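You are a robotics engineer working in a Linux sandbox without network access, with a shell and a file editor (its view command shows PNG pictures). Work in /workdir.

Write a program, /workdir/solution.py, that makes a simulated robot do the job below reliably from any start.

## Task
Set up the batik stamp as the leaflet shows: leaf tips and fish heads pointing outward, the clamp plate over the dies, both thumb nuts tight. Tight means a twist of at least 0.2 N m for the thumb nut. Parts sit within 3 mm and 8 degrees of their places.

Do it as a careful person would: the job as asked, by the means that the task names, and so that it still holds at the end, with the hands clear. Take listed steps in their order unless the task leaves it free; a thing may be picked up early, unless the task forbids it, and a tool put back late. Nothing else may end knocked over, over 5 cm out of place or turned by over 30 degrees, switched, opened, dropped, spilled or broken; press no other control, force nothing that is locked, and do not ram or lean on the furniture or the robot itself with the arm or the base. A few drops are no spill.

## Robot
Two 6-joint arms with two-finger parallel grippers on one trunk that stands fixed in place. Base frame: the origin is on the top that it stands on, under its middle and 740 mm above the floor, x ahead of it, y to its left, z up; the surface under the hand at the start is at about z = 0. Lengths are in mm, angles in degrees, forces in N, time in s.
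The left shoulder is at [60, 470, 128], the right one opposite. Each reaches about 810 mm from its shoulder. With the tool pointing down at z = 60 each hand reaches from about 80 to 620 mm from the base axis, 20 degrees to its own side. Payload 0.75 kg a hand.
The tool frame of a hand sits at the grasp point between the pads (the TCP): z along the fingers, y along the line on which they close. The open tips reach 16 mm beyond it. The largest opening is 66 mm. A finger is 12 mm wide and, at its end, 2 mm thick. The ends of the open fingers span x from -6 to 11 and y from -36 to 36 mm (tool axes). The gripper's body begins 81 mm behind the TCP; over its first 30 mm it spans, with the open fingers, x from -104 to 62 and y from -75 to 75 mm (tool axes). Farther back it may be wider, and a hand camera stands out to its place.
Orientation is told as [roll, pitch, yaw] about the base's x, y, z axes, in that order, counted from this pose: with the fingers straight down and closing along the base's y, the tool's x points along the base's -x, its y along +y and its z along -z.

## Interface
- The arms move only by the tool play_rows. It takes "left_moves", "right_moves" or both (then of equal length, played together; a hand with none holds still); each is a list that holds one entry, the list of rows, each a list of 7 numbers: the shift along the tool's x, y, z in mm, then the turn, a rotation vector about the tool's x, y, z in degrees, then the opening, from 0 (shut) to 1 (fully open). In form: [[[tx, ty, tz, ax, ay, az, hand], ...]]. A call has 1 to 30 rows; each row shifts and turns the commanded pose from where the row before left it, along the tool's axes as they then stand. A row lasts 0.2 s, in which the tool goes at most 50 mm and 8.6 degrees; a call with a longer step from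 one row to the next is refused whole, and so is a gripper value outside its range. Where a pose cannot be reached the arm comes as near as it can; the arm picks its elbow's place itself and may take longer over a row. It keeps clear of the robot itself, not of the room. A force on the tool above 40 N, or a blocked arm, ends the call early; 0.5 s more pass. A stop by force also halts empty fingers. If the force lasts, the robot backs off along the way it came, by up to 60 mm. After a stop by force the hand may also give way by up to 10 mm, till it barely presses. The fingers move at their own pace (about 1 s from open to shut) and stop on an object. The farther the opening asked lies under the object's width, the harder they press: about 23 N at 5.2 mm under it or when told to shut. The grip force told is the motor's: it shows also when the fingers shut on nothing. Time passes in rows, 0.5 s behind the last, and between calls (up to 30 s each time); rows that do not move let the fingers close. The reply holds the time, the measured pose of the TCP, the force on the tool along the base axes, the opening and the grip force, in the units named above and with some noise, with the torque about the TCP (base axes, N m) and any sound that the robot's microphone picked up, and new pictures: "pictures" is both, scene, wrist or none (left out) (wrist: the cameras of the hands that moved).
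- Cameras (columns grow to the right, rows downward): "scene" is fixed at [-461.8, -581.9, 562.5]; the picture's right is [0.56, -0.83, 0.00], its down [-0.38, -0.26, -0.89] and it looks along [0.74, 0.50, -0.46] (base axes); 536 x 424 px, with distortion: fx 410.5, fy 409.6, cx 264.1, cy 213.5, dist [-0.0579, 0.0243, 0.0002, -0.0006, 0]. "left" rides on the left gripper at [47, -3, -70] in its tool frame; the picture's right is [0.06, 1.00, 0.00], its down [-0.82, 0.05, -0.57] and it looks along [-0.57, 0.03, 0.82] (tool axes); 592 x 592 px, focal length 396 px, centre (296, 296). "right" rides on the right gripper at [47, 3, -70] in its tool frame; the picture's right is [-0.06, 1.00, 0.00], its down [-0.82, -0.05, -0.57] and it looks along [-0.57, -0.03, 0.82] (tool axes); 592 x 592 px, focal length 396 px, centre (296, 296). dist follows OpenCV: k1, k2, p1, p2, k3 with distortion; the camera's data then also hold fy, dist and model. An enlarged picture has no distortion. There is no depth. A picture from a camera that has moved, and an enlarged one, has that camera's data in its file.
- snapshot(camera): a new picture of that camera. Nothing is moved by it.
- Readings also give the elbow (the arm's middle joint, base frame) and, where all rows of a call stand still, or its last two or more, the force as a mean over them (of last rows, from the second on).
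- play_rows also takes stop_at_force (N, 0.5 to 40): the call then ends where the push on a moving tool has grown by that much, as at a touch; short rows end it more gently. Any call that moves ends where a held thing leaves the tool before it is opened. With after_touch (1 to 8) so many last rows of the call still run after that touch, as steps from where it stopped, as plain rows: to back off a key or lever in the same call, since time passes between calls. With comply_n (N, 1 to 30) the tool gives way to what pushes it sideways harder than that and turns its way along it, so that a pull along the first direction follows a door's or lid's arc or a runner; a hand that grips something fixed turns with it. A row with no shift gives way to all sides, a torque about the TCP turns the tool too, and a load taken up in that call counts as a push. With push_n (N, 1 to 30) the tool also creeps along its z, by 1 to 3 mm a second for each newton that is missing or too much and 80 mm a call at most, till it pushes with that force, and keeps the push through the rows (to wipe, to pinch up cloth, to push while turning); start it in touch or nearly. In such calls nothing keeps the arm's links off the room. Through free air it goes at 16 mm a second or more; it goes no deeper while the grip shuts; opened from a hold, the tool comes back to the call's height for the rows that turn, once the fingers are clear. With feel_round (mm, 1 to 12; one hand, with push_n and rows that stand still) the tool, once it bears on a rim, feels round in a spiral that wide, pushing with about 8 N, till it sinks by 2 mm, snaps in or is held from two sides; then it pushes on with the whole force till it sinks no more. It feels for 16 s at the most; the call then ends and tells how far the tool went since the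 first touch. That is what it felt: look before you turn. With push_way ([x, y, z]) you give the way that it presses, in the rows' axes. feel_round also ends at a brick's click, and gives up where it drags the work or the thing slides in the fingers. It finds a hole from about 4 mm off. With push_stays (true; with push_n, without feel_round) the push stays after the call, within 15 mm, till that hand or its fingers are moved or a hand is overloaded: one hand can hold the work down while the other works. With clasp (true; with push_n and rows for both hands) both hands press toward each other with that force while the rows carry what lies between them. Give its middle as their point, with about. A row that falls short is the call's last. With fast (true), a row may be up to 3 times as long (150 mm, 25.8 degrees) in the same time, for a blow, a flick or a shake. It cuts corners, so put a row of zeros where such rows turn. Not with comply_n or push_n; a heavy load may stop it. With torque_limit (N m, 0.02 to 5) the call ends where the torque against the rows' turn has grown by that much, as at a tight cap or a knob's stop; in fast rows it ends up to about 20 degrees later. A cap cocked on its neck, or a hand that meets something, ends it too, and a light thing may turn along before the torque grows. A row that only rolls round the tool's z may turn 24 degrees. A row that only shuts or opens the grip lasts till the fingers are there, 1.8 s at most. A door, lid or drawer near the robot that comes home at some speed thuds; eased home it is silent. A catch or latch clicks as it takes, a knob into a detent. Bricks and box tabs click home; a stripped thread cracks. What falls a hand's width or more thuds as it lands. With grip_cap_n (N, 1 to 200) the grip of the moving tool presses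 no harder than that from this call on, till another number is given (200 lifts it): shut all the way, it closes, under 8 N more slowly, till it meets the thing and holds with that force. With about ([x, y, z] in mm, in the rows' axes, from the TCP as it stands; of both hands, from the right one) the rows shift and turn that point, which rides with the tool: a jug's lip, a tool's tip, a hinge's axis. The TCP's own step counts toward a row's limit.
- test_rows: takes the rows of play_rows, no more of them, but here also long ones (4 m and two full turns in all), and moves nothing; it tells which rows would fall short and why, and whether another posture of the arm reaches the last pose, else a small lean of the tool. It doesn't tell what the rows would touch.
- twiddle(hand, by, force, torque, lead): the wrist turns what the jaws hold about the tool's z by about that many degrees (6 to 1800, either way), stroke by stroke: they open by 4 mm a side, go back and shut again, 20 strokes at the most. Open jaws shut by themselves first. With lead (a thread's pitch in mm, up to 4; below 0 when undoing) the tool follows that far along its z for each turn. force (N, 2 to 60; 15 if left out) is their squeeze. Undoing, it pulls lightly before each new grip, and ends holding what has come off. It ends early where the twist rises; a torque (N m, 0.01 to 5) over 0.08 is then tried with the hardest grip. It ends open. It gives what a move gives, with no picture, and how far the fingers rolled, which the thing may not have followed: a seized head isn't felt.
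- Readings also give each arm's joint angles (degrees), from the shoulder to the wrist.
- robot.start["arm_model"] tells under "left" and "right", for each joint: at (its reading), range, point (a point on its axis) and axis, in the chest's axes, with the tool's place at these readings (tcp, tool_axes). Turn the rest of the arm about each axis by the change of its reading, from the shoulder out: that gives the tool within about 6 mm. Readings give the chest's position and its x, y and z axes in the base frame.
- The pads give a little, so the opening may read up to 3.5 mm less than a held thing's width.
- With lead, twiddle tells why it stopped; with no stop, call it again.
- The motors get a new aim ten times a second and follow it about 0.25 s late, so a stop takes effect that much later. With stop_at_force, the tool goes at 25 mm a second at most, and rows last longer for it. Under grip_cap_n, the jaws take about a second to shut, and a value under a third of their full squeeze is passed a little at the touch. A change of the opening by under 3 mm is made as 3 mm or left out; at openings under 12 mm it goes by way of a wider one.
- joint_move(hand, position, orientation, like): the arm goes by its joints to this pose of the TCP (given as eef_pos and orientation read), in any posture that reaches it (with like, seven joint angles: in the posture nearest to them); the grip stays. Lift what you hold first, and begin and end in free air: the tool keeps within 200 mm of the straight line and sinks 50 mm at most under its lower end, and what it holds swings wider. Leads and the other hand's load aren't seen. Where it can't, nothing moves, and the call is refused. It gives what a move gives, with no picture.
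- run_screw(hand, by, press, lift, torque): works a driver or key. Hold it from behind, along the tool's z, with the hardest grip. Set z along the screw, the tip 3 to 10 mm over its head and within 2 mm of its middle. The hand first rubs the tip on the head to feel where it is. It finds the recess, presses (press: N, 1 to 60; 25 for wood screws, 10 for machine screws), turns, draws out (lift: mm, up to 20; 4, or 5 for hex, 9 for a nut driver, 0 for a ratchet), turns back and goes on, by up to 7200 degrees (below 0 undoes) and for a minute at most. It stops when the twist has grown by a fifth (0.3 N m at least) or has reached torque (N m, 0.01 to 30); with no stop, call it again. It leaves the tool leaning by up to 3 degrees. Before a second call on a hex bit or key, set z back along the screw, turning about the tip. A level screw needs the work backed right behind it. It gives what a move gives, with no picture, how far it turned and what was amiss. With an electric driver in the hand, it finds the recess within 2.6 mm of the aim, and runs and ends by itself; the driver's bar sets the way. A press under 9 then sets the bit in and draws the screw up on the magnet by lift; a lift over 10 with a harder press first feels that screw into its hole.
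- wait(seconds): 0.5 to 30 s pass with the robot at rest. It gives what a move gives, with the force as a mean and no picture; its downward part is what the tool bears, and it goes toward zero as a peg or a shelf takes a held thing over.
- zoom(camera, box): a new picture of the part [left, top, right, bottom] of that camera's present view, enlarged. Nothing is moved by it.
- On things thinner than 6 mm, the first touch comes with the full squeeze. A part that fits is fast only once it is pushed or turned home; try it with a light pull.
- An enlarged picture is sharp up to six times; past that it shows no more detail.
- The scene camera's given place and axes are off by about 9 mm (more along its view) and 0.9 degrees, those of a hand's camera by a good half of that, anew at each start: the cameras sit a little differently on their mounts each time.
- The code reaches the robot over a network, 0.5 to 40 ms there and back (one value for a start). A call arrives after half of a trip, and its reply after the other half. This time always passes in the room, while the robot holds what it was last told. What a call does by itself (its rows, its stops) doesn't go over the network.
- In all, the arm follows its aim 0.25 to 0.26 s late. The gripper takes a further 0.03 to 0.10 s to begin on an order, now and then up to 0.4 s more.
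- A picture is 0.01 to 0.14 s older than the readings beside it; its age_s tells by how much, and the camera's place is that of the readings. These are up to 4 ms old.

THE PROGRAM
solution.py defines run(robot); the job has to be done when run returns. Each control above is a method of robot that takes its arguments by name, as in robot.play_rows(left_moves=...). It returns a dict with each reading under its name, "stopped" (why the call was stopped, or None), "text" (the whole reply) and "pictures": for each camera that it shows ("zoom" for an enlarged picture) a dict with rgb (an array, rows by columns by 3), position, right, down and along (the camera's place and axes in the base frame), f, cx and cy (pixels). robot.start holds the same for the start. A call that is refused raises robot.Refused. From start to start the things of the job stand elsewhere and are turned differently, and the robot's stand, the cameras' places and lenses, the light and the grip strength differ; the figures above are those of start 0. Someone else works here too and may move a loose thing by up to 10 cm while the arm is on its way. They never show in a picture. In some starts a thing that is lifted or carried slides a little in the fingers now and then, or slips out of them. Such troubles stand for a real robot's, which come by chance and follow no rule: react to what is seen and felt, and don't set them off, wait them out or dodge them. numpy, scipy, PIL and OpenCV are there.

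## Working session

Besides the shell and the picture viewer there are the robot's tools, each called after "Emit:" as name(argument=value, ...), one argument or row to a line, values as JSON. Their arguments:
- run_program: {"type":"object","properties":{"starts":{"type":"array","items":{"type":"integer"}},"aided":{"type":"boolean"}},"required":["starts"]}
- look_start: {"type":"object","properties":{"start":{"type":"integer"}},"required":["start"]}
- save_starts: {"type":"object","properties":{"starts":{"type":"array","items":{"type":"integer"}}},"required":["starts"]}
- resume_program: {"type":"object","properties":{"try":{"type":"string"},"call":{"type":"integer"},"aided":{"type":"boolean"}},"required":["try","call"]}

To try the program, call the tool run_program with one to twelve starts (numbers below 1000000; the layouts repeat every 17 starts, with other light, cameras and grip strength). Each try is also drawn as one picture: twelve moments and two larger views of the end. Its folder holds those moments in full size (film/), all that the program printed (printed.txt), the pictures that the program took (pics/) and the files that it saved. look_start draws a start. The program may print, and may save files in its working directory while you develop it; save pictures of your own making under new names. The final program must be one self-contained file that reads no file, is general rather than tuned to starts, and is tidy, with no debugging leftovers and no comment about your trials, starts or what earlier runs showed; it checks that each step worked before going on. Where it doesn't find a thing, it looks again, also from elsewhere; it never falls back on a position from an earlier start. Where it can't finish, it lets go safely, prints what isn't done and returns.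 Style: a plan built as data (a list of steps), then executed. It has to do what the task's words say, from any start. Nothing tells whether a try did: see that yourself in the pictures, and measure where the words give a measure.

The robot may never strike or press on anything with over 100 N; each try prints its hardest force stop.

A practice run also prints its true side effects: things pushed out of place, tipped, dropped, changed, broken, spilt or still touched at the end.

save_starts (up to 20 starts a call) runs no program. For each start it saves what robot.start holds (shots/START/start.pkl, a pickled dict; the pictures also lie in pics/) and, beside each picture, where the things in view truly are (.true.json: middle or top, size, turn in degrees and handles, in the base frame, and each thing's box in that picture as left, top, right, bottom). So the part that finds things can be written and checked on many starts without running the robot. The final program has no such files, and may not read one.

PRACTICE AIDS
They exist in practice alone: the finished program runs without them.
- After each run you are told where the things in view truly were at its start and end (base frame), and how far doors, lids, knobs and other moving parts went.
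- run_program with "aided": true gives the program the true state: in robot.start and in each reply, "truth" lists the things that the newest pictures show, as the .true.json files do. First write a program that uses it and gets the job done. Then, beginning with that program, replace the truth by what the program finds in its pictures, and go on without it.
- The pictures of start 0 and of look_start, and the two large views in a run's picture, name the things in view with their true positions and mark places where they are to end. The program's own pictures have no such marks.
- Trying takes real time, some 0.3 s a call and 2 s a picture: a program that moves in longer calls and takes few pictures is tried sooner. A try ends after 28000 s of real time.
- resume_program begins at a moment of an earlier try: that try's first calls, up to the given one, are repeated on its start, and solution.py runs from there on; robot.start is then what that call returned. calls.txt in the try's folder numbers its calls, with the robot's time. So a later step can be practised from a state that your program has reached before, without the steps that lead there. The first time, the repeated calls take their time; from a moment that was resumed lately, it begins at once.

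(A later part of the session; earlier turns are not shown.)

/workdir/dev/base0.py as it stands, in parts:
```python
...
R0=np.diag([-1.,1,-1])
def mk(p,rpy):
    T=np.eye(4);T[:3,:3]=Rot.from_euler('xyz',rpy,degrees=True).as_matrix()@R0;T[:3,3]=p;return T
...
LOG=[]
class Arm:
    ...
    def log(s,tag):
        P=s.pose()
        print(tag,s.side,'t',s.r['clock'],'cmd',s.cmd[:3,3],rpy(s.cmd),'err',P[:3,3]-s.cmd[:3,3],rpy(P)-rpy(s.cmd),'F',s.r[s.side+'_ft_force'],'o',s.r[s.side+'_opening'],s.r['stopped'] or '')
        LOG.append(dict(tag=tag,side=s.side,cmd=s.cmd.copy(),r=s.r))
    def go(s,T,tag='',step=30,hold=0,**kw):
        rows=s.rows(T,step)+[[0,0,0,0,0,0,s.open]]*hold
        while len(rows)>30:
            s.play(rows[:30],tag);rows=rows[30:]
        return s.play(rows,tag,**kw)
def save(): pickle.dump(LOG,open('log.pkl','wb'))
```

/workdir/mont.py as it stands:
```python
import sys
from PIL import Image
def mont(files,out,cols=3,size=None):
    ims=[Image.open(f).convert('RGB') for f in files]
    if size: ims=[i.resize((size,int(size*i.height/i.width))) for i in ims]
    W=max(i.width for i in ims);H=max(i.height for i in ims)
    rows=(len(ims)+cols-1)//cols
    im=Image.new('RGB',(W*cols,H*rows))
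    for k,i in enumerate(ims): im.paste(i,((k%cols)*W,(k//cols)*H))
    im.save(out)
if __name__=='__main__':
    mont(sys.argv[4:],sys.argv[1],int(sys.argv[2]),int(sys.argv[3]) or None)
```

View /workdir/pics/m1.png

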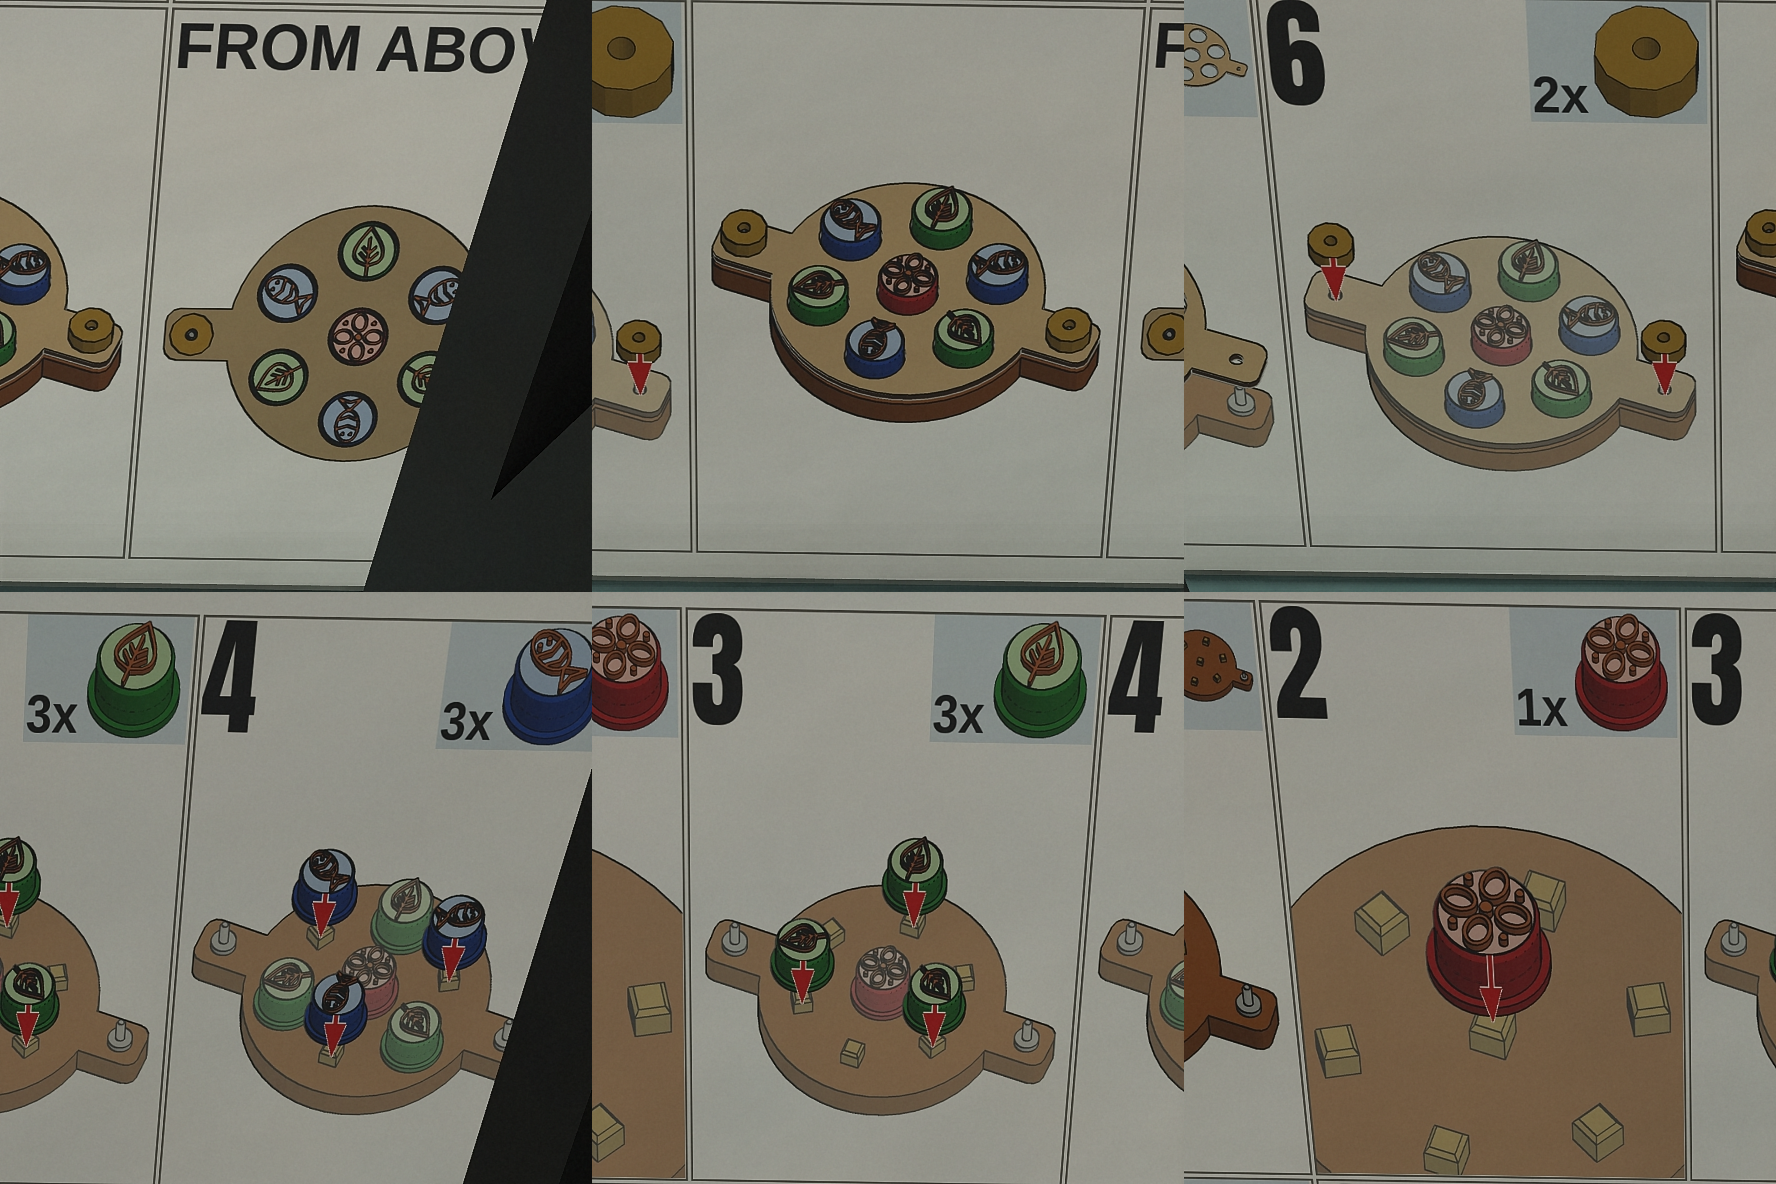

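```bash
cd /workdir; python3 mont.py pics/m1.png 4 480 runs/004_start1/pics/*_right.png; head -12 runs/004_start1/calls.txt | cut -c1-200; sed -n 84,100p runs/004_start1/calls.txt | cut -c1-200
```

```text
1 2.2 s play_rows
2 3.1 s play_rows
3 4.0 s play_rows
4 4.9 s play_rows
5 6.4 s play_rows
6 7.4 s play_rows
7 8.3 s play_rows
8 9.2 s play_rows
9 10.0 s play_rows
10 10.7 s play_rows
11 11.4 s play_rows
12 12.2 s play_rows
84 70.0 s play_rows
85 72.0 s play_rows
86 75.5 s play_rows
87 79.6 s play_rows
88 82.2 s play_rows
89 84.3 s play_rows
90 87.4 s play_rows
91 87.4 s test_rows
92 87.4 s test_rows
93 87.4 s test_rows
94 87.4 s test_rows
95 87.5 s test_rows
96 87.5 s test_rows
97 87.5 s test_rows
98 87.5 s test_rows
```

View /workdir/pics/m1.png

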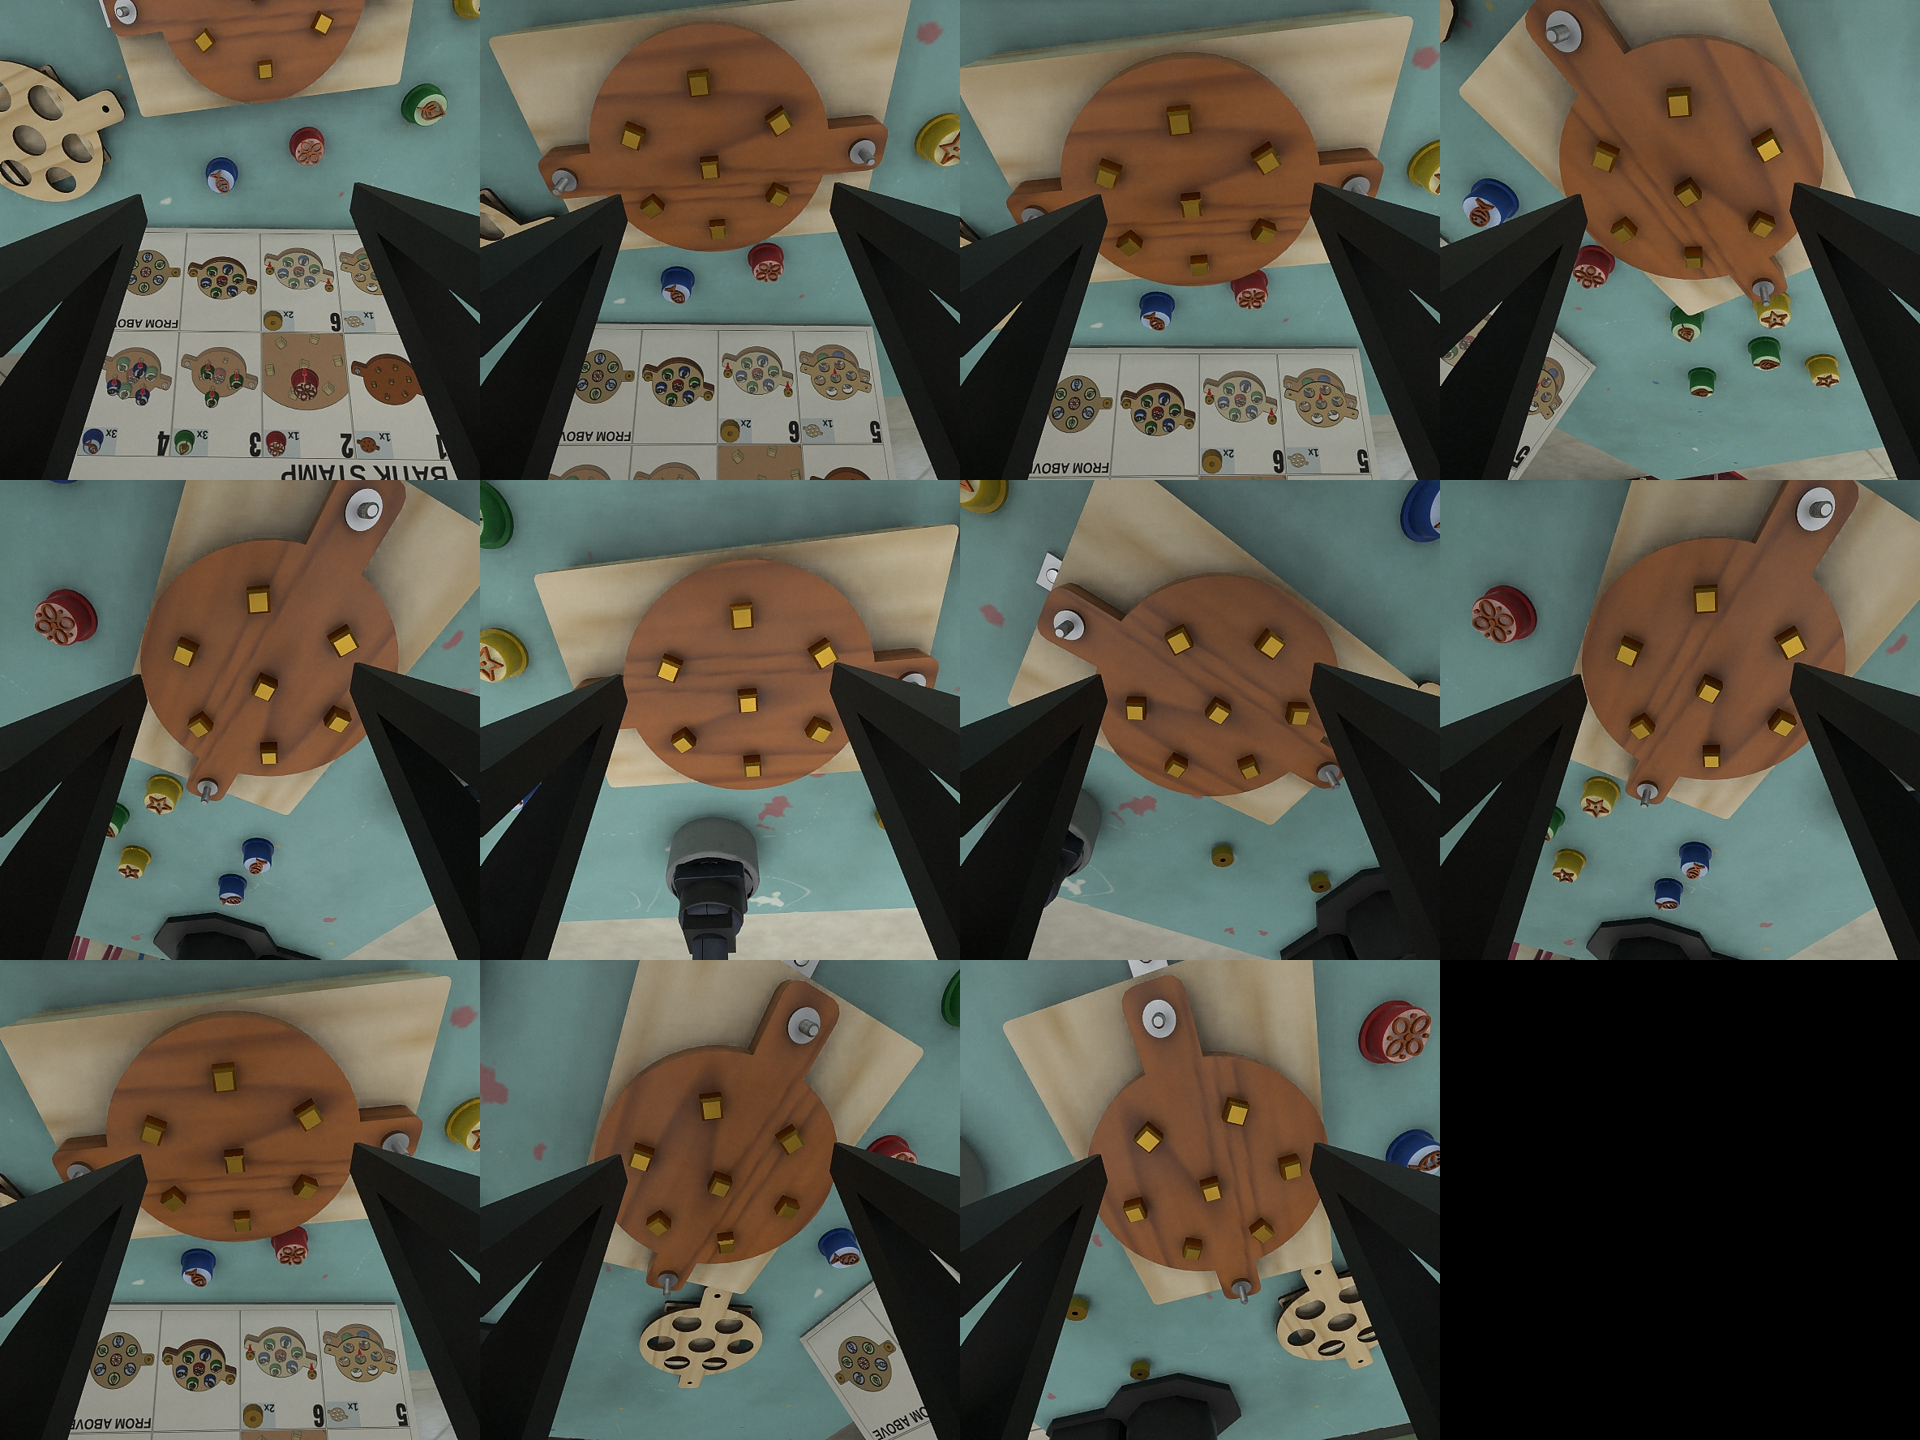

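```bash
cd /workdir; cat > dev/kin0.py <<'EOF'
import numpy as np
from scipy.spatial.transform import Rotation as Rot
def rot(ax,a):
    return Rot.from_rotvec(np.array(ax,float)*np.radians(a)).as_matrix()
class Kin:
    def __init__(s,start,side):
        m=start['arm_model'][side]; k=[0,1,3,4,5,6]
        o=np.array(start['chest position']);A=np.array(start['chest axes']).T
        s.q0=np.array(m['at'])[k]; s.pt=np.array(m['point'])[k]@A.T+o; s.ax=np.array(m['axis'])[k]@A.T
        s.ax/=np.linalg.norm(s.ax,axis=1)[:,None]
        s.T0=np.eye(4); s.T0[:3,:3]=Rot.from_matrix(A@np.array(m['tool_axes']).T).as_matrix(); s.T0[:3,3]=A@m['tcp']+o
        s.range=np.array(m['range'])[k]
    def chain(s,q):
        T=np.eye(4);P=[];X=[]
        for i in range(6):
            P.append(T[:3,:3]@s.pt[i]+T[:3,3]);X.append(T[:3,:3]@s.ax[i])
            E=np.eye(4);E[:3,:3]=rot(s.ax[i],q[i]-s.q0[i]);E[:3,3]=s.pt[i]-E[:3,:3]@s.pt[i]
            T=T@E
        return T@s.T0,np.array(P),np.array(X)
    def fk(s,q): return s.chain(q)[0]
    def ik(s,G,q):
        q=np.array(q,float)
        for it in range(30):
            T,P,X=s.chain(q)
            J=np.vstack([np.cross(X,T[:3,3]-P).T,X.T*200])
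            e=np.r_[G[:3,3]-T[:3,3],200*Rot.from_matrix(G[:3,:3]@T[:3,:3].T).as_rotvec()]
            d=np.linalg.solve(J.T@J+1e-1*np.eye(6),J.T@e);q+=np.degrees(d)
            if np.abs(d).max()<1e-7:break
        return q
EOF
cat > dev/an1.py <<'EOF'
import sys;sys.path.insert(0,'dev')
from base0 import *;from kin0 import *
st=pickle.load(open('shots/1/start.pkl','rb'));L=pickle.load(open('runs/004_start1/log.pkl','rb'))
K={s:Kin(st,s) for s in('left','right')}
for l in L:
    s=l['side'];r=l['r'];q=np.array(r[s+'_joint angles'])[[0,1,3,4,5,6]]
    P=mk(r[s+'_eef_pos'],r[s+'_orientation'])
    qm=K[s].ik(P,q);qc=K[s].ik(l['cmd'],q)
    print(l['tag'],'qc',qc,'m-c',qm-qc,'rd-m',q-qm)
EOF
python3 dev/an1.py
```

```text
park qc [ 16.26 -20.46 106.68   0.01  93.82  16.22] m-c [-0.14  0.   -0.    0.38 -0.11  0.18] rd-m [-0.01  0.06 -0.08  0.    0.09 -0.01]
zero qc [ 61.06  24.6   42.97   0.12 113.76  60.54] m-c [ 0.02 -0.03 -0.01 -0.01  0.26  0.02] rd-m [ 0.01 -0.07  0.14 -0.01 -0.12  0.04]
zero qc [ 61.06  24.6   42.97   0.12 113.76  60.54] m-c [ 0.01 -0.1   0.11  0.04  0.13  0.02] rd-m [ 0.03 -0.    0.03 -0.06  0.01  0.04]
zero qc [ 61.06  24.6   42.97   0.12 113.76  60.54] m-c [ 0.01 -0.09  0.06  0.04  0.16  0.02] rd-m [ 0.03 -0.02 -0.03 -0.06 -0.02  0.04]
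over qc [73.39 15.64 74.59  0.04 89.8  73.33] m-c [-0.15  0.67  0.11 -0.18 -0.2  -0.55] rd-m [ 0.06 -0.01  0.01  0.03  0.01  0.02]
zero qc [73.39 15.64 74.59  0.04 89.8  73.33] m-c [-0.12  0.62  0.21 -0.27 -0.28 -0.52] rd-m [ 0.04 -0.05  0.01  0.03 -0.02 -0.01]
zero qc [73.39 15.64 74.59  0.04 89.8  73.33] m-c [-0.13  0.6   0.24 -0.27 -0.29 -0.52] rd-m [ 0.04 -0.03  0.08  0.03 -0.01 -0.  ]
zero qc [73.39 15.64 74.59  0.04 89.8  73.33] m-c [-0.12  0.57  0.25 -0.27 -0.28 -0.51] rd-m [ 0.03 -0.01  0.06  0.03 -0.02 -0.01]
ax0 qc [73.51 15.58 74.68  0.04 89.77 73.45] m-c [-0.23  0.54  0.39 -0.27 -0.39 -0.53] rd-m [ 0.02 -0.02 -0.07  0.03  0.02 -0.02]
ax0 qc [73.64 15.52 74.76  0.04 89.74 73.58] m-c [-0.16  0.59  0.32 -0.27 -0.37 -0.45] rd-m [ 0.02 -0.01 -0.08  0.03  0.03  0.08]
ax0 qc [73.76 15.46 74.85  0.04 89.71 73.7 ] m-c [-0.06  0.56  0.36 -0.27 -0.38 -0.35] rd-m [-0.01  0.08 -0.11  0.02  0.06  0.05]
ax0 qc [73.89 15.4  74.93  0.04 89.69 73.83] m-c [-0.13  0.62  0.28 -0.27 -0.35 -0.42] rd-m [ 0.04  0.08 -0.12  0.02  0.07  0.09]
ax0 qc [74.02 15.34 75.02  0.04 89.66 73.95] m-c [-0.2   0.61  0.14 -0.24 -0.3  -0.49] rd-m [ 0.08  0.04 -0.05 -0.01  0.04  0.04]
ax0 qc [74.14 15.29 75.1   0.04 89.64 74.08] m-c [-0.1   0.71 -0.02 -0.26 -0.14 -0.39] rd-m [ 0.06  0.01  0.02  0.02 -0.1   0.01]
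ax0 qc [74.27 15.23 75.18  0.04 89.61 74.21] m-c [-0.17  0.76 -0.12 -0.26 -0.1  -0.47] rd-m [ 0.   -0.09  0.03  0.02 -0.11  0.06]
ax0 qc [74.39 15.17 75.26  0.04 89.58 74.33] m-c [-0.15  0.61  0.02 -0.23 -0.17 -0.44] rd-m [ 0.05  0.02 -0.08 -0.01 -0.02  0.11]
ax0 qc [74.27 15.23 75.18  0.04 89.61 74.21] m-c [-0.01  0.52  0.13 -0.23 -0.21 -0.31] rd-m [ 0.04  0.05 -0.12 -0.01 -0.    0.1 ]
ax0 qc [74.14 15.29 75.1   0.04 89.64 74.08] m-c [ 0.12  0.47  0.2  -0.23 -0.21 -0.18] rd-m [ 0.04  0.05 -0.1  -0.01 -0.02  0.1 ]
ax0 qc [74.02 15.34 75.02  0.04 89.66 73.95] m-c [ 0.24  0.41  0.26 -0.23 -0.22 -0.05] rd-m [ 0.04  0.05 -0.08 -0.01  0.06  0.1 ]
ax0 qc [73.89 15.4  74.93  0.04 89.69 73.83] m-c [ 0.37  0.35  0.35 -0.23 -0.25  0.17] rd-m [ 0.04  0.05 -0.08 -0.01  0.06  0.  ]
ax0 qc [73.76 15.46 74.85  0.04 89.71 73.7 ] m-c [ 0.43  0.26  0.47 -0.23 -0.27  0.24] rd-m [ 0.    0.08 -0.12 -0.01  0.06  0.06]
ax0 qc [73.64 15.52 74.76  0.04 89.74 73.58] m-c [ 0.38  0.26  0.41 -0.23 -0.21  0.28] rd-m [ 0.08  0.03  0.03 -0.01 -0.03  0.04]
ax0 qc [73.51 15.58 74.68  0.04 89.77 73.45] m-c [ 0.49  0.2   0.45 -0.23 -0.2   0.39] rd-m [-0.    0.02  0.07 -0.01 -0.07  0.05]
ax0 qc [73.39 15.64 74.59  0.04 89.8  73.33] m-c [ 0.46  0.15  0.52 -0.24 -0.22  0.36] rd-m [ 0.06  0.01 -0.01 -0.01 -0.07  0.12]
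ax1 qc [73.42 15.84 74.29  0.04 89.89 73.36] m-c [ 0.42 -0.05  0.8  -0.24 -0.3   0.32] rd-m [ 0.06  0.01  0.01 -0.01 -0.09  0.02]
ax1 qc [73.46 16.04 74.    0.04 89.98 73.4 ] m-c [ 0.4  -0.25  0.57 -0.28 -0.09  0.3 ] rd-m [ 0.04  0.01  0.03  0.03  0.01 -0.01]
ax1 qc [73.5  16.24 73.7   0.04 90.08 73.44] m-c [ 0.38 -0.5   0.77 -0.32 -0.26  0.28] rd-m [ 0.02  0.06 -0.07  0.07  0.08 -0.02]
ax1 qc [73.54 16.44 73.4   0.04 90.17 73.47] m-c [ 0.3  -0.43  0.8  -0.25 -0.24  0.2 ] rd-m [ 0.06 -0.01 -0.01  0.   -0.03  0.02]
ax1 qc [73.57 16.65 73.1   0.04 90.27 73.51] m-c [ 0.3  -0.61  1.05 -0.34 -0.33  0.2 ] rd-m [ 0.03 -0.04  0.05  0.1  -0.04 -0.02]
ax1 qc [73.61 16.85 72.8   0.04 90.37 73.55] m-c [ 0.24 -0.64  1.07 -0.32 -0.42  0.14] rd-m [ 0.05 -0.02 -0.07  0.07  0.06  0.01]
ax1 qc [73.64 17.06 72.5   0.04 90.47 73.58] m-c [ 0.23 -0.59  0.89 -0.32 -0.29  0.12] rd-m [ 0.03  0.03 -0.08  0.07  0.02 -0.01]
ax1 qc [73.68 17.26 72.19  0.04 90.57 73.62] m-c [ 0.21 -0.53  0.77 -0.32 -0.23  0.11] rd-m [ 0.01 -0.03 -0.07  0.07  0.06 -0.03]
ax1 qc [73.64 17.06 72.5   0.04 90.47 73.58] m-c [ 0.25 -0.31  0.42 -0.32 -0.1   0.15] rd-m [ 0.01 -0.05 -0.02  0.07  0.03 -0.03]
ax1 qc [73.61 16.85 72.8   0.04 90.37 73.55] m-c [ 0.27 -0.11  0.12 -0.29 -0.1   0.17] rd-m [ 0.02 -0.04 -0.02  0.04  0.03 -0.02]
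ax1 qc [73.57 16.65 73.1   0.04 90.27 73.51] m-c [ 0.27  0.07 -0.16 -0.29  0.    0.17] rd-m [ 0.05 -0.02 -0.05  0.04  0.02  0.02]
ax1 qc [73.54 16.44 73.4   0.04 90.17 73.47] m-c [ 0.3   0.25  0.07 -0.25 -0.18  0.2 ] rd-m [ 0.06  0.   -0.07  0.    0.11  0.02]
ax1 qc [73.5  16.24 73.7   0.04 90.08 73.44] m-c [ 0.33  0.48 -0.1  -0.3  -0.06  0.23] rd-m [ 0.07 -0.02 -0.01 -0.04 -0.02  0.03]
ax1 qc [73.46 16.04 74.    0.04 89.98 73.4 ] m-c [ 0.34  0.65 -0.06 -0.26 -0.04  0.24] rd-m [ 0.1   0.01 -0.04 -0.08 -0.04  0.06]
ax1 qc [73.42 15.84 74.29  0.04 89.89 73.36] m-c [ 0.37  0.75 -0.29 -0.26  0.09  0.27] rd-m [ 0.1   0.01 -0.   -0.08 -0.08  0.06]
ax1 qc [73.39 15.64 74.59  0.04 89.8  73.33] m-c [ 0.41  0.66 -0.04 -0.26 -0.08  0.32] rd-m [ 0.   -0.    0.05 -0.08 -0.02  0.06]
ax2 qc [73.39 15.64 74.78  0.04 89.61 73.33] m-c [ 0.41  0.62 -0.17 -0.26  0.09  0.31] rd-m [ 0.01 -0.06 -0.01 -0.08  0.    0.07]
ax2 qc [73.39 15.64 74.97  0.04 89.42 73.33] m-c [ 0.43  0.62 -0.32 -0.33  0.12  0.33] rd-m [-0.01 -0.06  0.05 -0.01 -0.04  0.04]
ax2 qc [73.39 15.64 75.15  0.04 89.23 73.33] m-c [ 0.44  0.54 -0.31 -0.3   0.1   0.34] rd-m [-0.02  0.02 -0.04 -0.04 -0.03  0.03]
ax2 qc [73.39 15.65 75.34  0.04 89.04 73.33] m-c [ 0.39  0.51 -0.29 -0.28  0.01  0.3 ] rd-m [ 0.02  0.05 -0.05 -0.07  0.05  0.08]
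ax2 qc [73.39 15.65 75.53  0.04 88.85 73.33] m-c [ 0.38  0.54 -0.33 -0.28  0.02  0.29] rd-m [ 0.03  0.02 -0.   -0.07  0.03  0.09]
ax2 qc [73.39 15.65 75.71  0.04 88.66 73.33] m-c [ 0.38  0.51 -0.33 -0.28  0.05  0.29] rd-m [ 0.03  0.03 -0.08 -0.07 -0.01  0.09]
ax2 qc [73.39 15.66 75.89  0.04 88.47 73.33] m-c [ 0.35  0.51 -0.32 -0.28  0.05  0.26] rd-m [ 0.06  0.03 -0.07 -0.07  0.08  0.12]
ax2 qc [73.39 15.67 76.08  0.04 88.28 73.32] m-c [ 0.36  0.46 -0.27 -0.28  0.04  0.26] rd-m [ 0.06  0.07 -0.1  -0.07  0.07  0.01]
ax2 qc [73.39 15.66 75.89  0.04 88.47 73.33] m-c [ 0.35  0.45 -0.06 -0.28 -0.15  0.26] rd-m [ 0.06  0.09 -0.03 -0.07  0.08  0.01]
ax2 qc [73.39 15.65 75.71  0.04 88.66 73.33] m-c [ 0.37  0.5  -0.01 -0.33 -0.07  0.29] rd-m [ 0.04 -0.06  0.1  -0.01 -0.09 -0.01]
ax2 qc [73.39 15.65 75.53  0.04 88.85 73.33] m-c [ 0.34  0.49  0.2  -0.27 -0.14  0.25] rd-m [ 0.07 -0.04  0.08 -0.08 -0.    0.03]
ax2 qc [73.39 15.65 75.34  0.04 89.04 73.33] m-c [ 0.36  0.47  0.49 -0.32 -0.21  0.27] rd-m [ 0.05 -0.01 -0.03 -0.02  0.08  0.01]
ax2 qc [73.39 15.64 75.15  0.04 89.23 73.33] m-c [ 0.34  0.48  0.59 -0.28 -0.11  0.25] rd-m [ 0.07 -0.02 -0.04 -0.06 -0.02  0.03]
ax2 qc [73.39 15.64 74.97  0.04 89.42 73.33] m-c [ 0.34  0.48  0.74 -0.28 -0.26  0.25] rd-m [ 0.07 -0.02 -0.01 -0.06 -0.06  0.03]
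ax2 qc [73.39 15.64 74.78  0.04 89.61 73.33] m-c [ 0.3   0.49  0.63 -0.28 -0.16  0.21] rd-m [ 0.11 -0.03  0.09 -0.06 -0.05  0.07]
ax2 qc [73.39 15.64 74.59  0.04 89.8  73.33] m-c [ 0.3   0.51  0.69 -0.28 -0.24  0.2 ] rd-m [ 0.12 -0.05  0.12 -0.06 -0.05  0.07]
ax3 qc [73.48 16.13 73.87 -0.16 90.69 73.42] m-c [ 0.25 -0.1   0.76 -0.11 -0.28  0.16] rd-m [ 0.07  0.07 -0.13 -0.03  0.08  0.03]
ax3 qc [73.57 16.62 73.15 -0.35 91.59 73.5 ] m-c [ 0.18 -0.51  0.76  0.   -0.26  0.08] rd-m [ 0.05 -0.02 -0.01  0.05  0.07  0.02]
ax3 qc [73.66 17.12 72.43 -0.55 92.49 73.58] m-c [ 0.1  -0.68  0.89 -0.41 -0.23 -0.  ] rd-m [ 0.05 -0.04 -0.02 -0.04 -0.06  0.02]
ax3 qc [73.74 17.62 71.7  -0.74 93.39 73.66] m-c [ 0.03 -0.45  0.68 -0.42 -0.24 -0.07] rd-m [ 0.03  0.03 -0.08 -0.04  0.06  0.01]
ax3 qc [73.66 17.12 72.43 -0.55 92.49 73.58] m-c [ 0.11  0.09 -0.09 -0.6  -0.07  0.01] rd-m [ 0.03 -0.01 -0.04 -0.05 -0.02  0.01]
ax3 qc [73.57 16.62 73.15 -0.35 91.59 73.5 ] m-c [ 0.22  0.54 -0.12 -0.3  -0.09  0.12] rd-m [ 0.01  0.04 -0.13  0.05  0.1  -0.02]
ax3 qc [73.48 16.13 73.87 -0.16 90.69 73.42] m-c [ 0.29  0.64 -0.08 -0.33 -0.14  0.19] rd-m [ 0.03  0.03 -0.09 -0.01  0.04 -0.01]
ax3 qc [73.39 15.64 74.59  0.04 89.8  73.33] m-c [ 0.39  0.64 -0.02 -0.43 -0.23  0.3 ] rd-m [ 0.02  0.02 -0.07 -0.02  0.03 -0.03]
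ax4 qc [73.08 15.78 74.38  0.71 90.07 73.02] m-c [ 0.55  0.48  0.16 -0.52 -0.28  0.45] rd-m [-0.03  0.04 -0.04  0.01 -0.09  0.03]
ax4 qc [72.78 15.94 74.16  1.38 90.34 72.72] m-c [ 0.65  0.35  0.36 -0.74 -0.32  0.64] rd-m [ 0.08  0.02 -0.03 -0.04 -0.02  0.04]
ax4 qc [72.47 16.09 73.95  2.05 90.61 72.42] m-c [ 0.42  0.15  0.63 -0.46 -0.63  0.6 ] rd-m [ 0.    0.06 -0.08  0.02  0.02 -0.02]
ax4 qc [72.17 16.24 73.74  2.71 90.89 72.13] m-c [ 0.45  0.04  0.77 -0.65 -0.41  0.51] rd-m [ 0.08  0.02 -0.02  0.04  0.02  0.06]
ax4 qc [72.47 16.09 73.95  2.05 90.61 72.42] m-c [ 0.03  0.18  0.56 -0.06 -0.23 -0.1 ] rd-m [-0.    0.03 -0.01  0.01  0.02  0.07]
ax4 qc [72.78 15.94 74.16  1.38 90.34 72.72] m-c [ 0.01  0.31  0.37 -0.15  0.12 -0.2 ] rd-m [ 0.01 -0.05 -0.03 -0.04  0.05  0.08]
ax4 qc [73.08 15.78 74.38  0.71 90.07 73.02] m-c [ 0.01  0.45  0.09 -0.3   0.11 -0.29] rd-m [ 0.01 -0.04  0.04 -0.01 -0.07  0.07]
ax4 qc [73.39 15.64 74.59  0.04 89.8  73.33] m-c [-0.19  0.6  -0.11  0.07 -0.04 -0.49] rd-m [ 0.   -0.04  0.03 -0.02  0.05 -0.04]
ax5 qc [73.39 15.64 74.59  0.04 89.8  74.03] m-c [ 0.02  0.58 -0.08 -0.33 -0.07 -0.17] rd-m [-0.01 -0.01 -0.01 -0.01  0.08  0.05]
ax5 qc [73.39 15.64 74.59  0.04 89.8  74.73] m-c [-0.02  0.51  0.04 -0.27 -0.31 -0.22] rd-m [ 0.03  0.05 -0.02 -0.07  0.02  0.09]
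ax5 qc [73.39 15.64 74.59  0.04 89.79 75.43] m-c [ 0.05  0.46  0.15 -0.32 -0.18 -0.35] rd-m [ 0.06  0.01 -0.04 -0.02 -0.02  0.02]
ax5 qc [73.39 15.64 74.59  0.04 89.79 76.13] m-c [ 0.09  0.47  0.16 -0.36 -0.41 -0.21] rd-m [ 0.03 -0.   -0.04  0.02  0.01 -0.02]
ax5 qc [73.39 15.64 74.59  0.04 89.79 75.43] m-c [ 0.08  0.42  0.22 -0.32 -0.21  0.48] rd-m [ 0.03  0.04 -0.01 -0.03  0.01 -0.01]
ax5 qc [73.39 15.64 74.59  0.04 89.8  74.73] m-c [ 0.1   0.38  0.27 -0.34 -0.12  0.7 ] rd-m [ 0.01  0.08 -0.06 -0.    0.12 -0.03]
ax5 qc [73.39 15.64 74.59  0.04 89.8  74.03] m-c [ 0.1   0.41  0.2  -0.32 -0.18  0.6 ] rd-m [ 0.02  0.05 -0.09 -0.02 -0.01 -0.03]
ax5 qc [73.39 15.64 74.59  0.04 89.8  73.33] m-c [ 0.09  0.42  0.17 -0.32  0.15  0.7 ] rd-m [ 0.02  0.04 -0.06 -0.03 -0.05 -0.02]
view qc [74.65 15.41 80.66  0.04 83.95 74.58] m-c [-0.03  0.48  0.18 -0.35 -0.14  0.01] rd-m [-0.02  0.01 -0.04  0.01 -0.01  0.1 ]
view qc [69.56  8.93 89.78  0.01 81.34  9.5 ] m-c [ 0.38  0.33  0.01 -0.28 -0.2   0.42] rd-m [ 0.05  0.03  0.01 -0.03  0.06  0.07]
view qc [ 63.2   12.78  84.44  -0.04  82.81 -56.86] m-c [ 0.26 -0.79  1.04 -0.06 -0.33  0.56] rd-m [0.05 0.01 0.01 0.09 0.02 0.1 ]
view qc [  62.87   23.03   69.09   -0.04   87.87 -117.19] m-c [ 0.23 -0.41  0.36 -0.05  0.14  0.43] rd-m [ 0.   -0.02  0.15 -0.01 -0.11  0.06]
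view qc [  65.77   28.61   60.1    -0.02   91.27 -154.29] m-c [-0.18 -0.15  0.11 -0.18  0.12  0.32] rd-m [ 0.01 -0.06  0.09 -0.    0.01  0.08]
view qc [ 63.2   12.78  84.44  -0.04  82.81 -56.86] m-c [ 0.1   0.58 -0.17 -0.04  0.09 -0.69] rd-m [ 0.1  -0.06  0.02 -0.02  0.    0.05]
view qc [74.65 15.41 80.66  0.04 83.95 74.58] m-c [-0.03 -0.52  0.78 -0.34 -0.14 -0.1 ] rd-m [ 0.09  0.01 -0.04  0.   -0.01  0.01]
view qc [ 73.16  25.76  64.75   0.03  89.47 133.1 ] m-c [ 0.45 -0.61  0.96 -0.35 -0.44 -0.45] rd-m [-0.01 -0.05  0.09  0.02 -0.13  0.05]
view qc [ 69.67  29.75  58.19   0.01  92.02 169.61] m-c [ 0.37 -0.38  0.43 -0.31 -0.   -0.34] rd-m [-0.04 -0.07  0.08  0.01 -0.12  0.04]
over qc [73.39 15.64 74.59  0.04 89.8  73.33] m-c [-0.01  1.   -0.64 -0.36  0.17  0.89] rd-m [ 0.02 -0.04  0.06  0.01 -0.06 -0.02]
```

```bash
cd /workdir; python3 mont.py pics/m1.png 6 330 $(for s in $(seq 0 16); do echo shots/$s/pics/000_left.png; done); python3 mont.py pics/m2.png 6 330 $(for s in $(seq 0 16); do echo shots/$s/pics/000_right.png; done)
```

```text
(no output)
```

View /workdir/pics/m1.png

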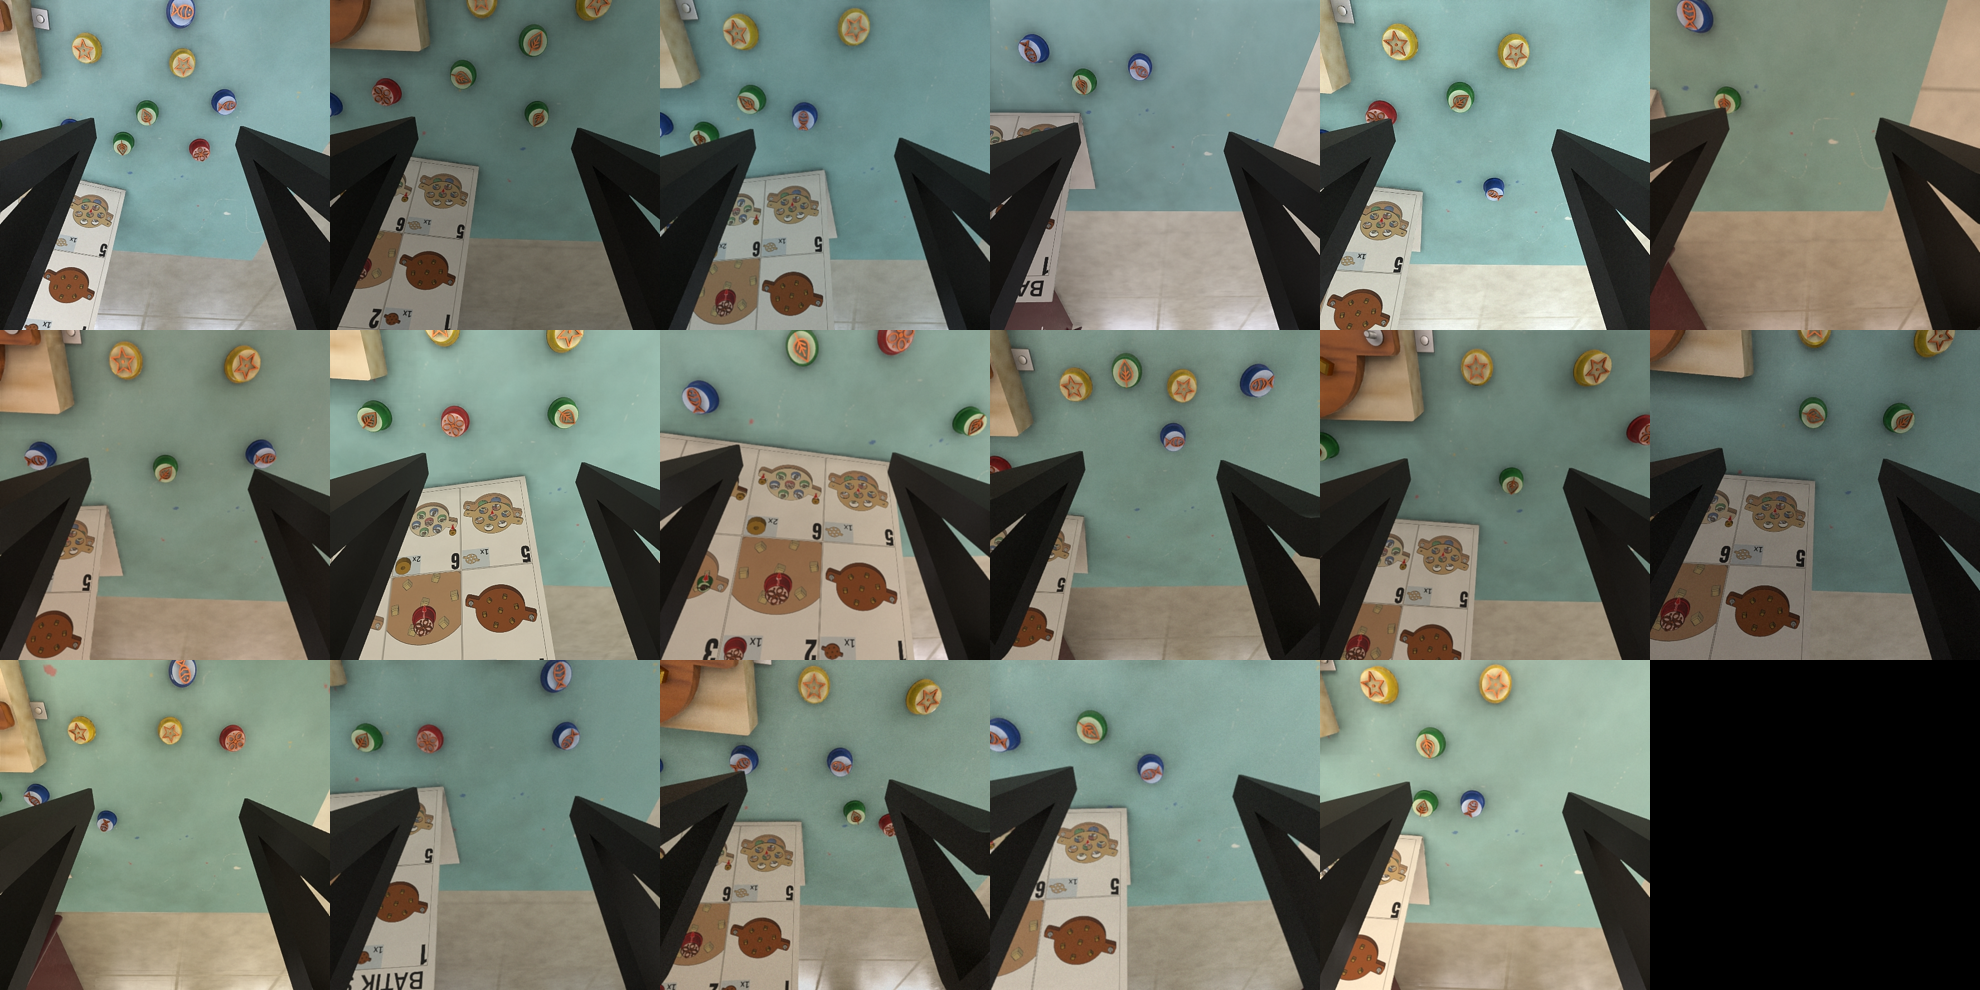

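View /workdir/pics/m2.png

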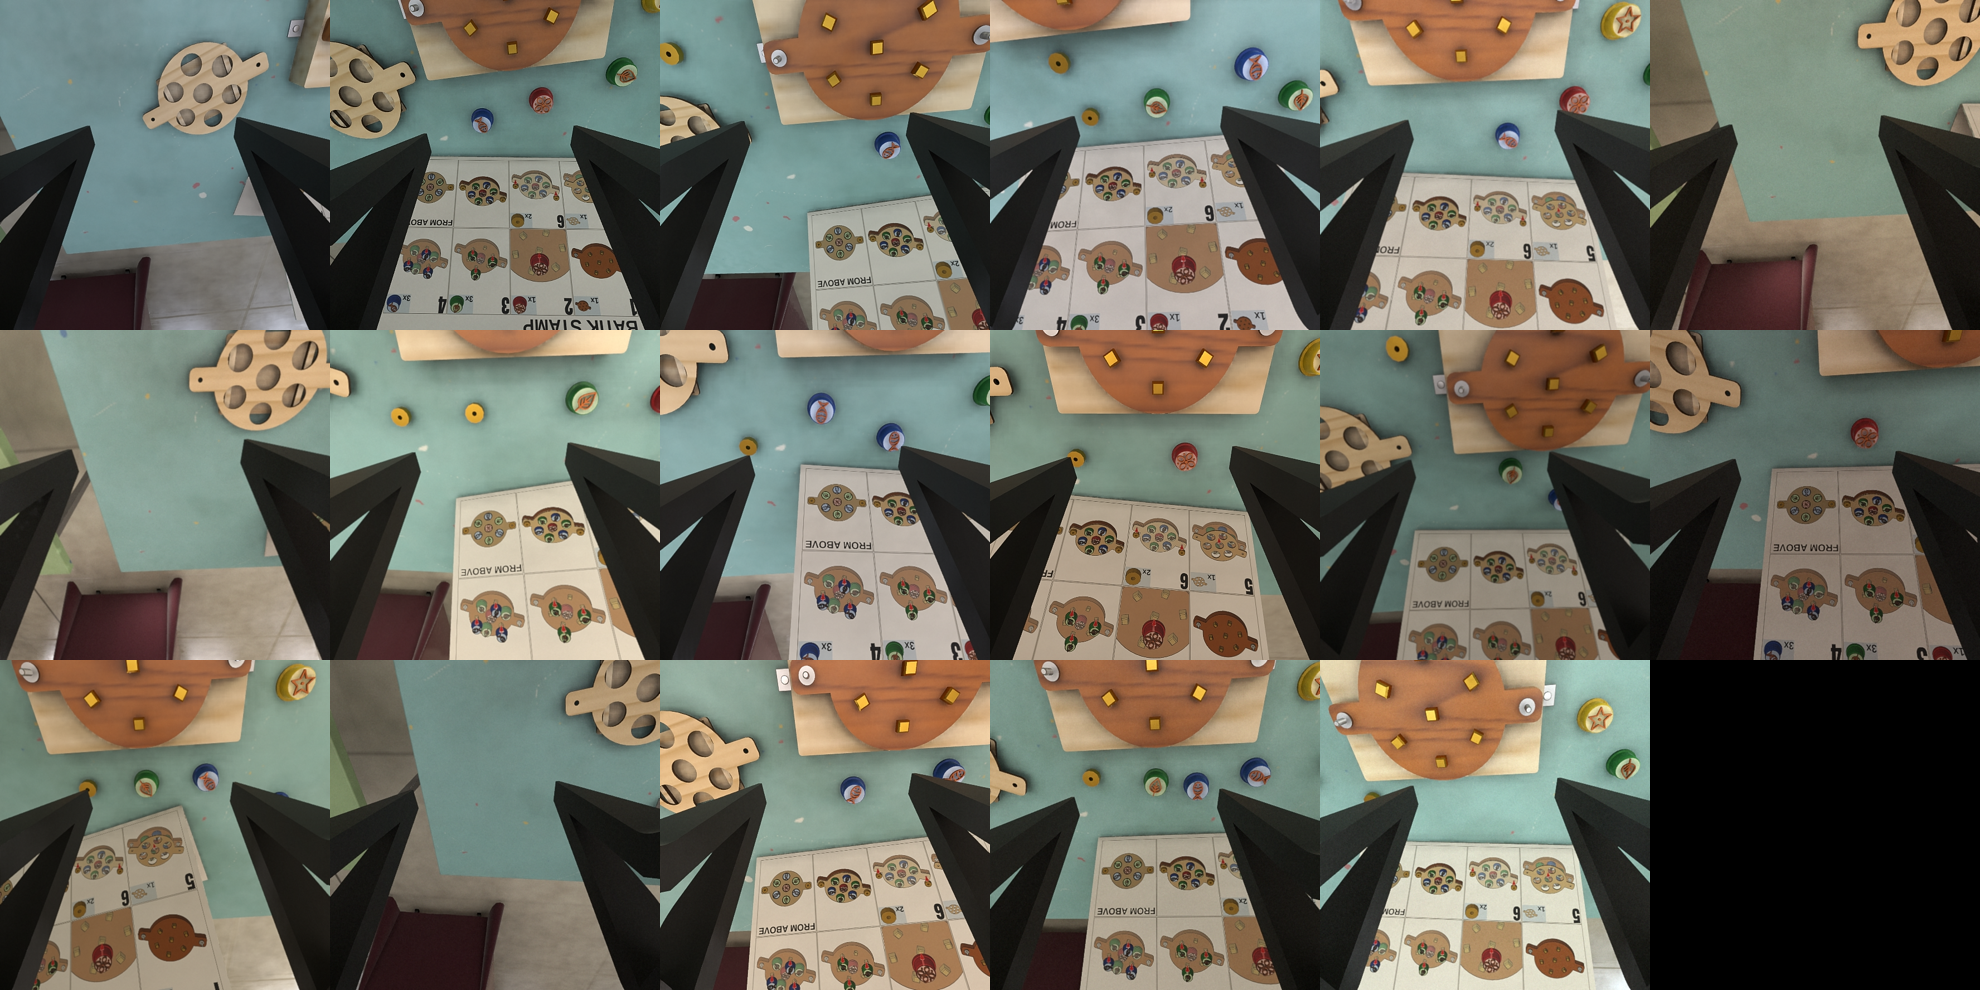

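```bash
cd /workdir; cat dev/base0.py > solution.py; cat >> solution.py <<'EOF'
def run(robot):
    try: run2(robot)
    finally: save()
def proj(p,X):
    d=np.array(X)-p['position'];return np.array([p['cx']+p['f']*d@p['right']/(d@p['along']),p['cy']+p['f']*d@p['down']/(d@p['along'])])
def zoom(robot,A,box,tag):
    r=robot.zoom(camera=A.side,box=[int(v) for v in box])
    LOG.append(dict(tag=tag,side=A.side,zoom=r,r=A.r,box=box))
def run2(robot):
    tr=robot.start['truth']
    get=lambda n:[np.array(t['centre']) for t in tr if t['name']==n]
    c=get('stamp block')[0]
    L=Arm(robot,'left');R=Arm(robot,'right')
    L.go(mk([300,400,250],[0,0,0]),'park')
    def look(A,P,yaw,back,up,tag,pitch=0,roll=0):
        Rm=Rot.from_euler('z',yaw,degrees=True).as_matrix()@Rot.from_euler('xy',[roll,pitch],degrees=True).as_matrix()
        T=np.eye(4);T[:3,:3]=Rm@R0;T[:3,3]=np.array(P)+Rm@[-back,0,up]
        A.go(T,tag,hold=2,pictures='wrist')
    top=np.array([c[0],c[1],65])
    for yaw,back,up,pitch,roll in [(0,30,110,0,0),(0,10,60,0,0),(60,30,110,0,0),(120,30,110,0,0),(180,30,110,0,0),(90,50,200,0,0),(90,30,110,15,0),(90,30,110,-15,0),(90,30,110,0,15),(90,30,110,0,-15),(0,30,110,0,0),(-60,30,110,0,0),(0,30,110,0,20),(0,30,110,0,-20)]:
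        look(R,top,yaw,back,up,'block',pitch,roll)
    for yaw,P,back,up,pitch in [(90,top+[0,-100,0],25,45,0),(90,top+[0,-100,0],10,50,-35),(90,top+[-53,0,0],25,40,0),(90,top+[-53,0,0],10,60,-30)]:
        look(R,P,yaw,back,up,'detail',pitch)
        zoom(robot,R,[176,20,416,260],'detailz')
    pl=get('clamp plate')[0]
    R.go(mk([c[0],c[1]-100,200],[0,0,60]),'via')
    for yaw in (0,60,120,-60):
        look(R,pl,yaw,30,130,'plate')
    for n in get('thumb nut')[:1]:
        for yaw,back,up,pitch in [(0,25,50,0),(-60,10,50,-25),(60,25,50,0)]:
            look(R,n+[0,0,7],yaw,back,up,'nut',pitch)
            zoom(robot,R,[176,20,416,260],'nutz')
    R.go(mk([250,-200,200],[0,0,0]),'via')
    R.go(mk([300,-400,250],[0,0,0]),'park')
    for yaw,back,up,pitch,roll in [(0,30,110,0,0),(-60,30,110,0,0),(-120,30,110,0,0),(-180,30,110,0,0),(-90,50,200,0,0),(-90,30,110,15,0),(-90,30,110,-15,0),(-90,30,110,0,15),(-90,30,110,0,-15),(0,30,110,0,0),(60,30,110,0,0)]:
        look(L,top,yaw,back,up,'block',pitch,roll)
    L.go(mk([250,100,200],[0,0,0]),'via')
    for name,idx in (('leaf die',1),('fish die',1),('flower die',0)):
        P=get(name)[idx]+[0,0,10]
        L.go(mk([P[0]-20,P[1],200],[0,0,0]),'via')
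        for yaw,back,up,pitch in [(0,25,60,0),(-70,25,60,0),(-140,25,60,0),(-70,10,60,-30) ,(0,20,60,15)]:
            if name=='flower die' and pitch!=0: continue
            look(L,P+[0,0,20*(name=='flower die')],yaw,back,up,name,pitch)
            zoom(robot,L,[156,0,436,280],name+'z')
        L.go(mk([P[0]-20,P[1],200],[0,0,0]),'via')
    L.go(mk([250,250,200],[0,0,0]),'via')
    for o in (1,.75,.5,.25,0):
        L.open=o;L.go(L.cmd,'fingers',hold=6,pictures='wrist')
    R.go(mk([300,-500,150],[0,0,0]),'via')
    for o in (1,.75,.5,.25,0):
        R.open=o;R.go(R.cmd,'fingers',hold=6,pictures='wrist')
EOF
```

```text
(no output)
```

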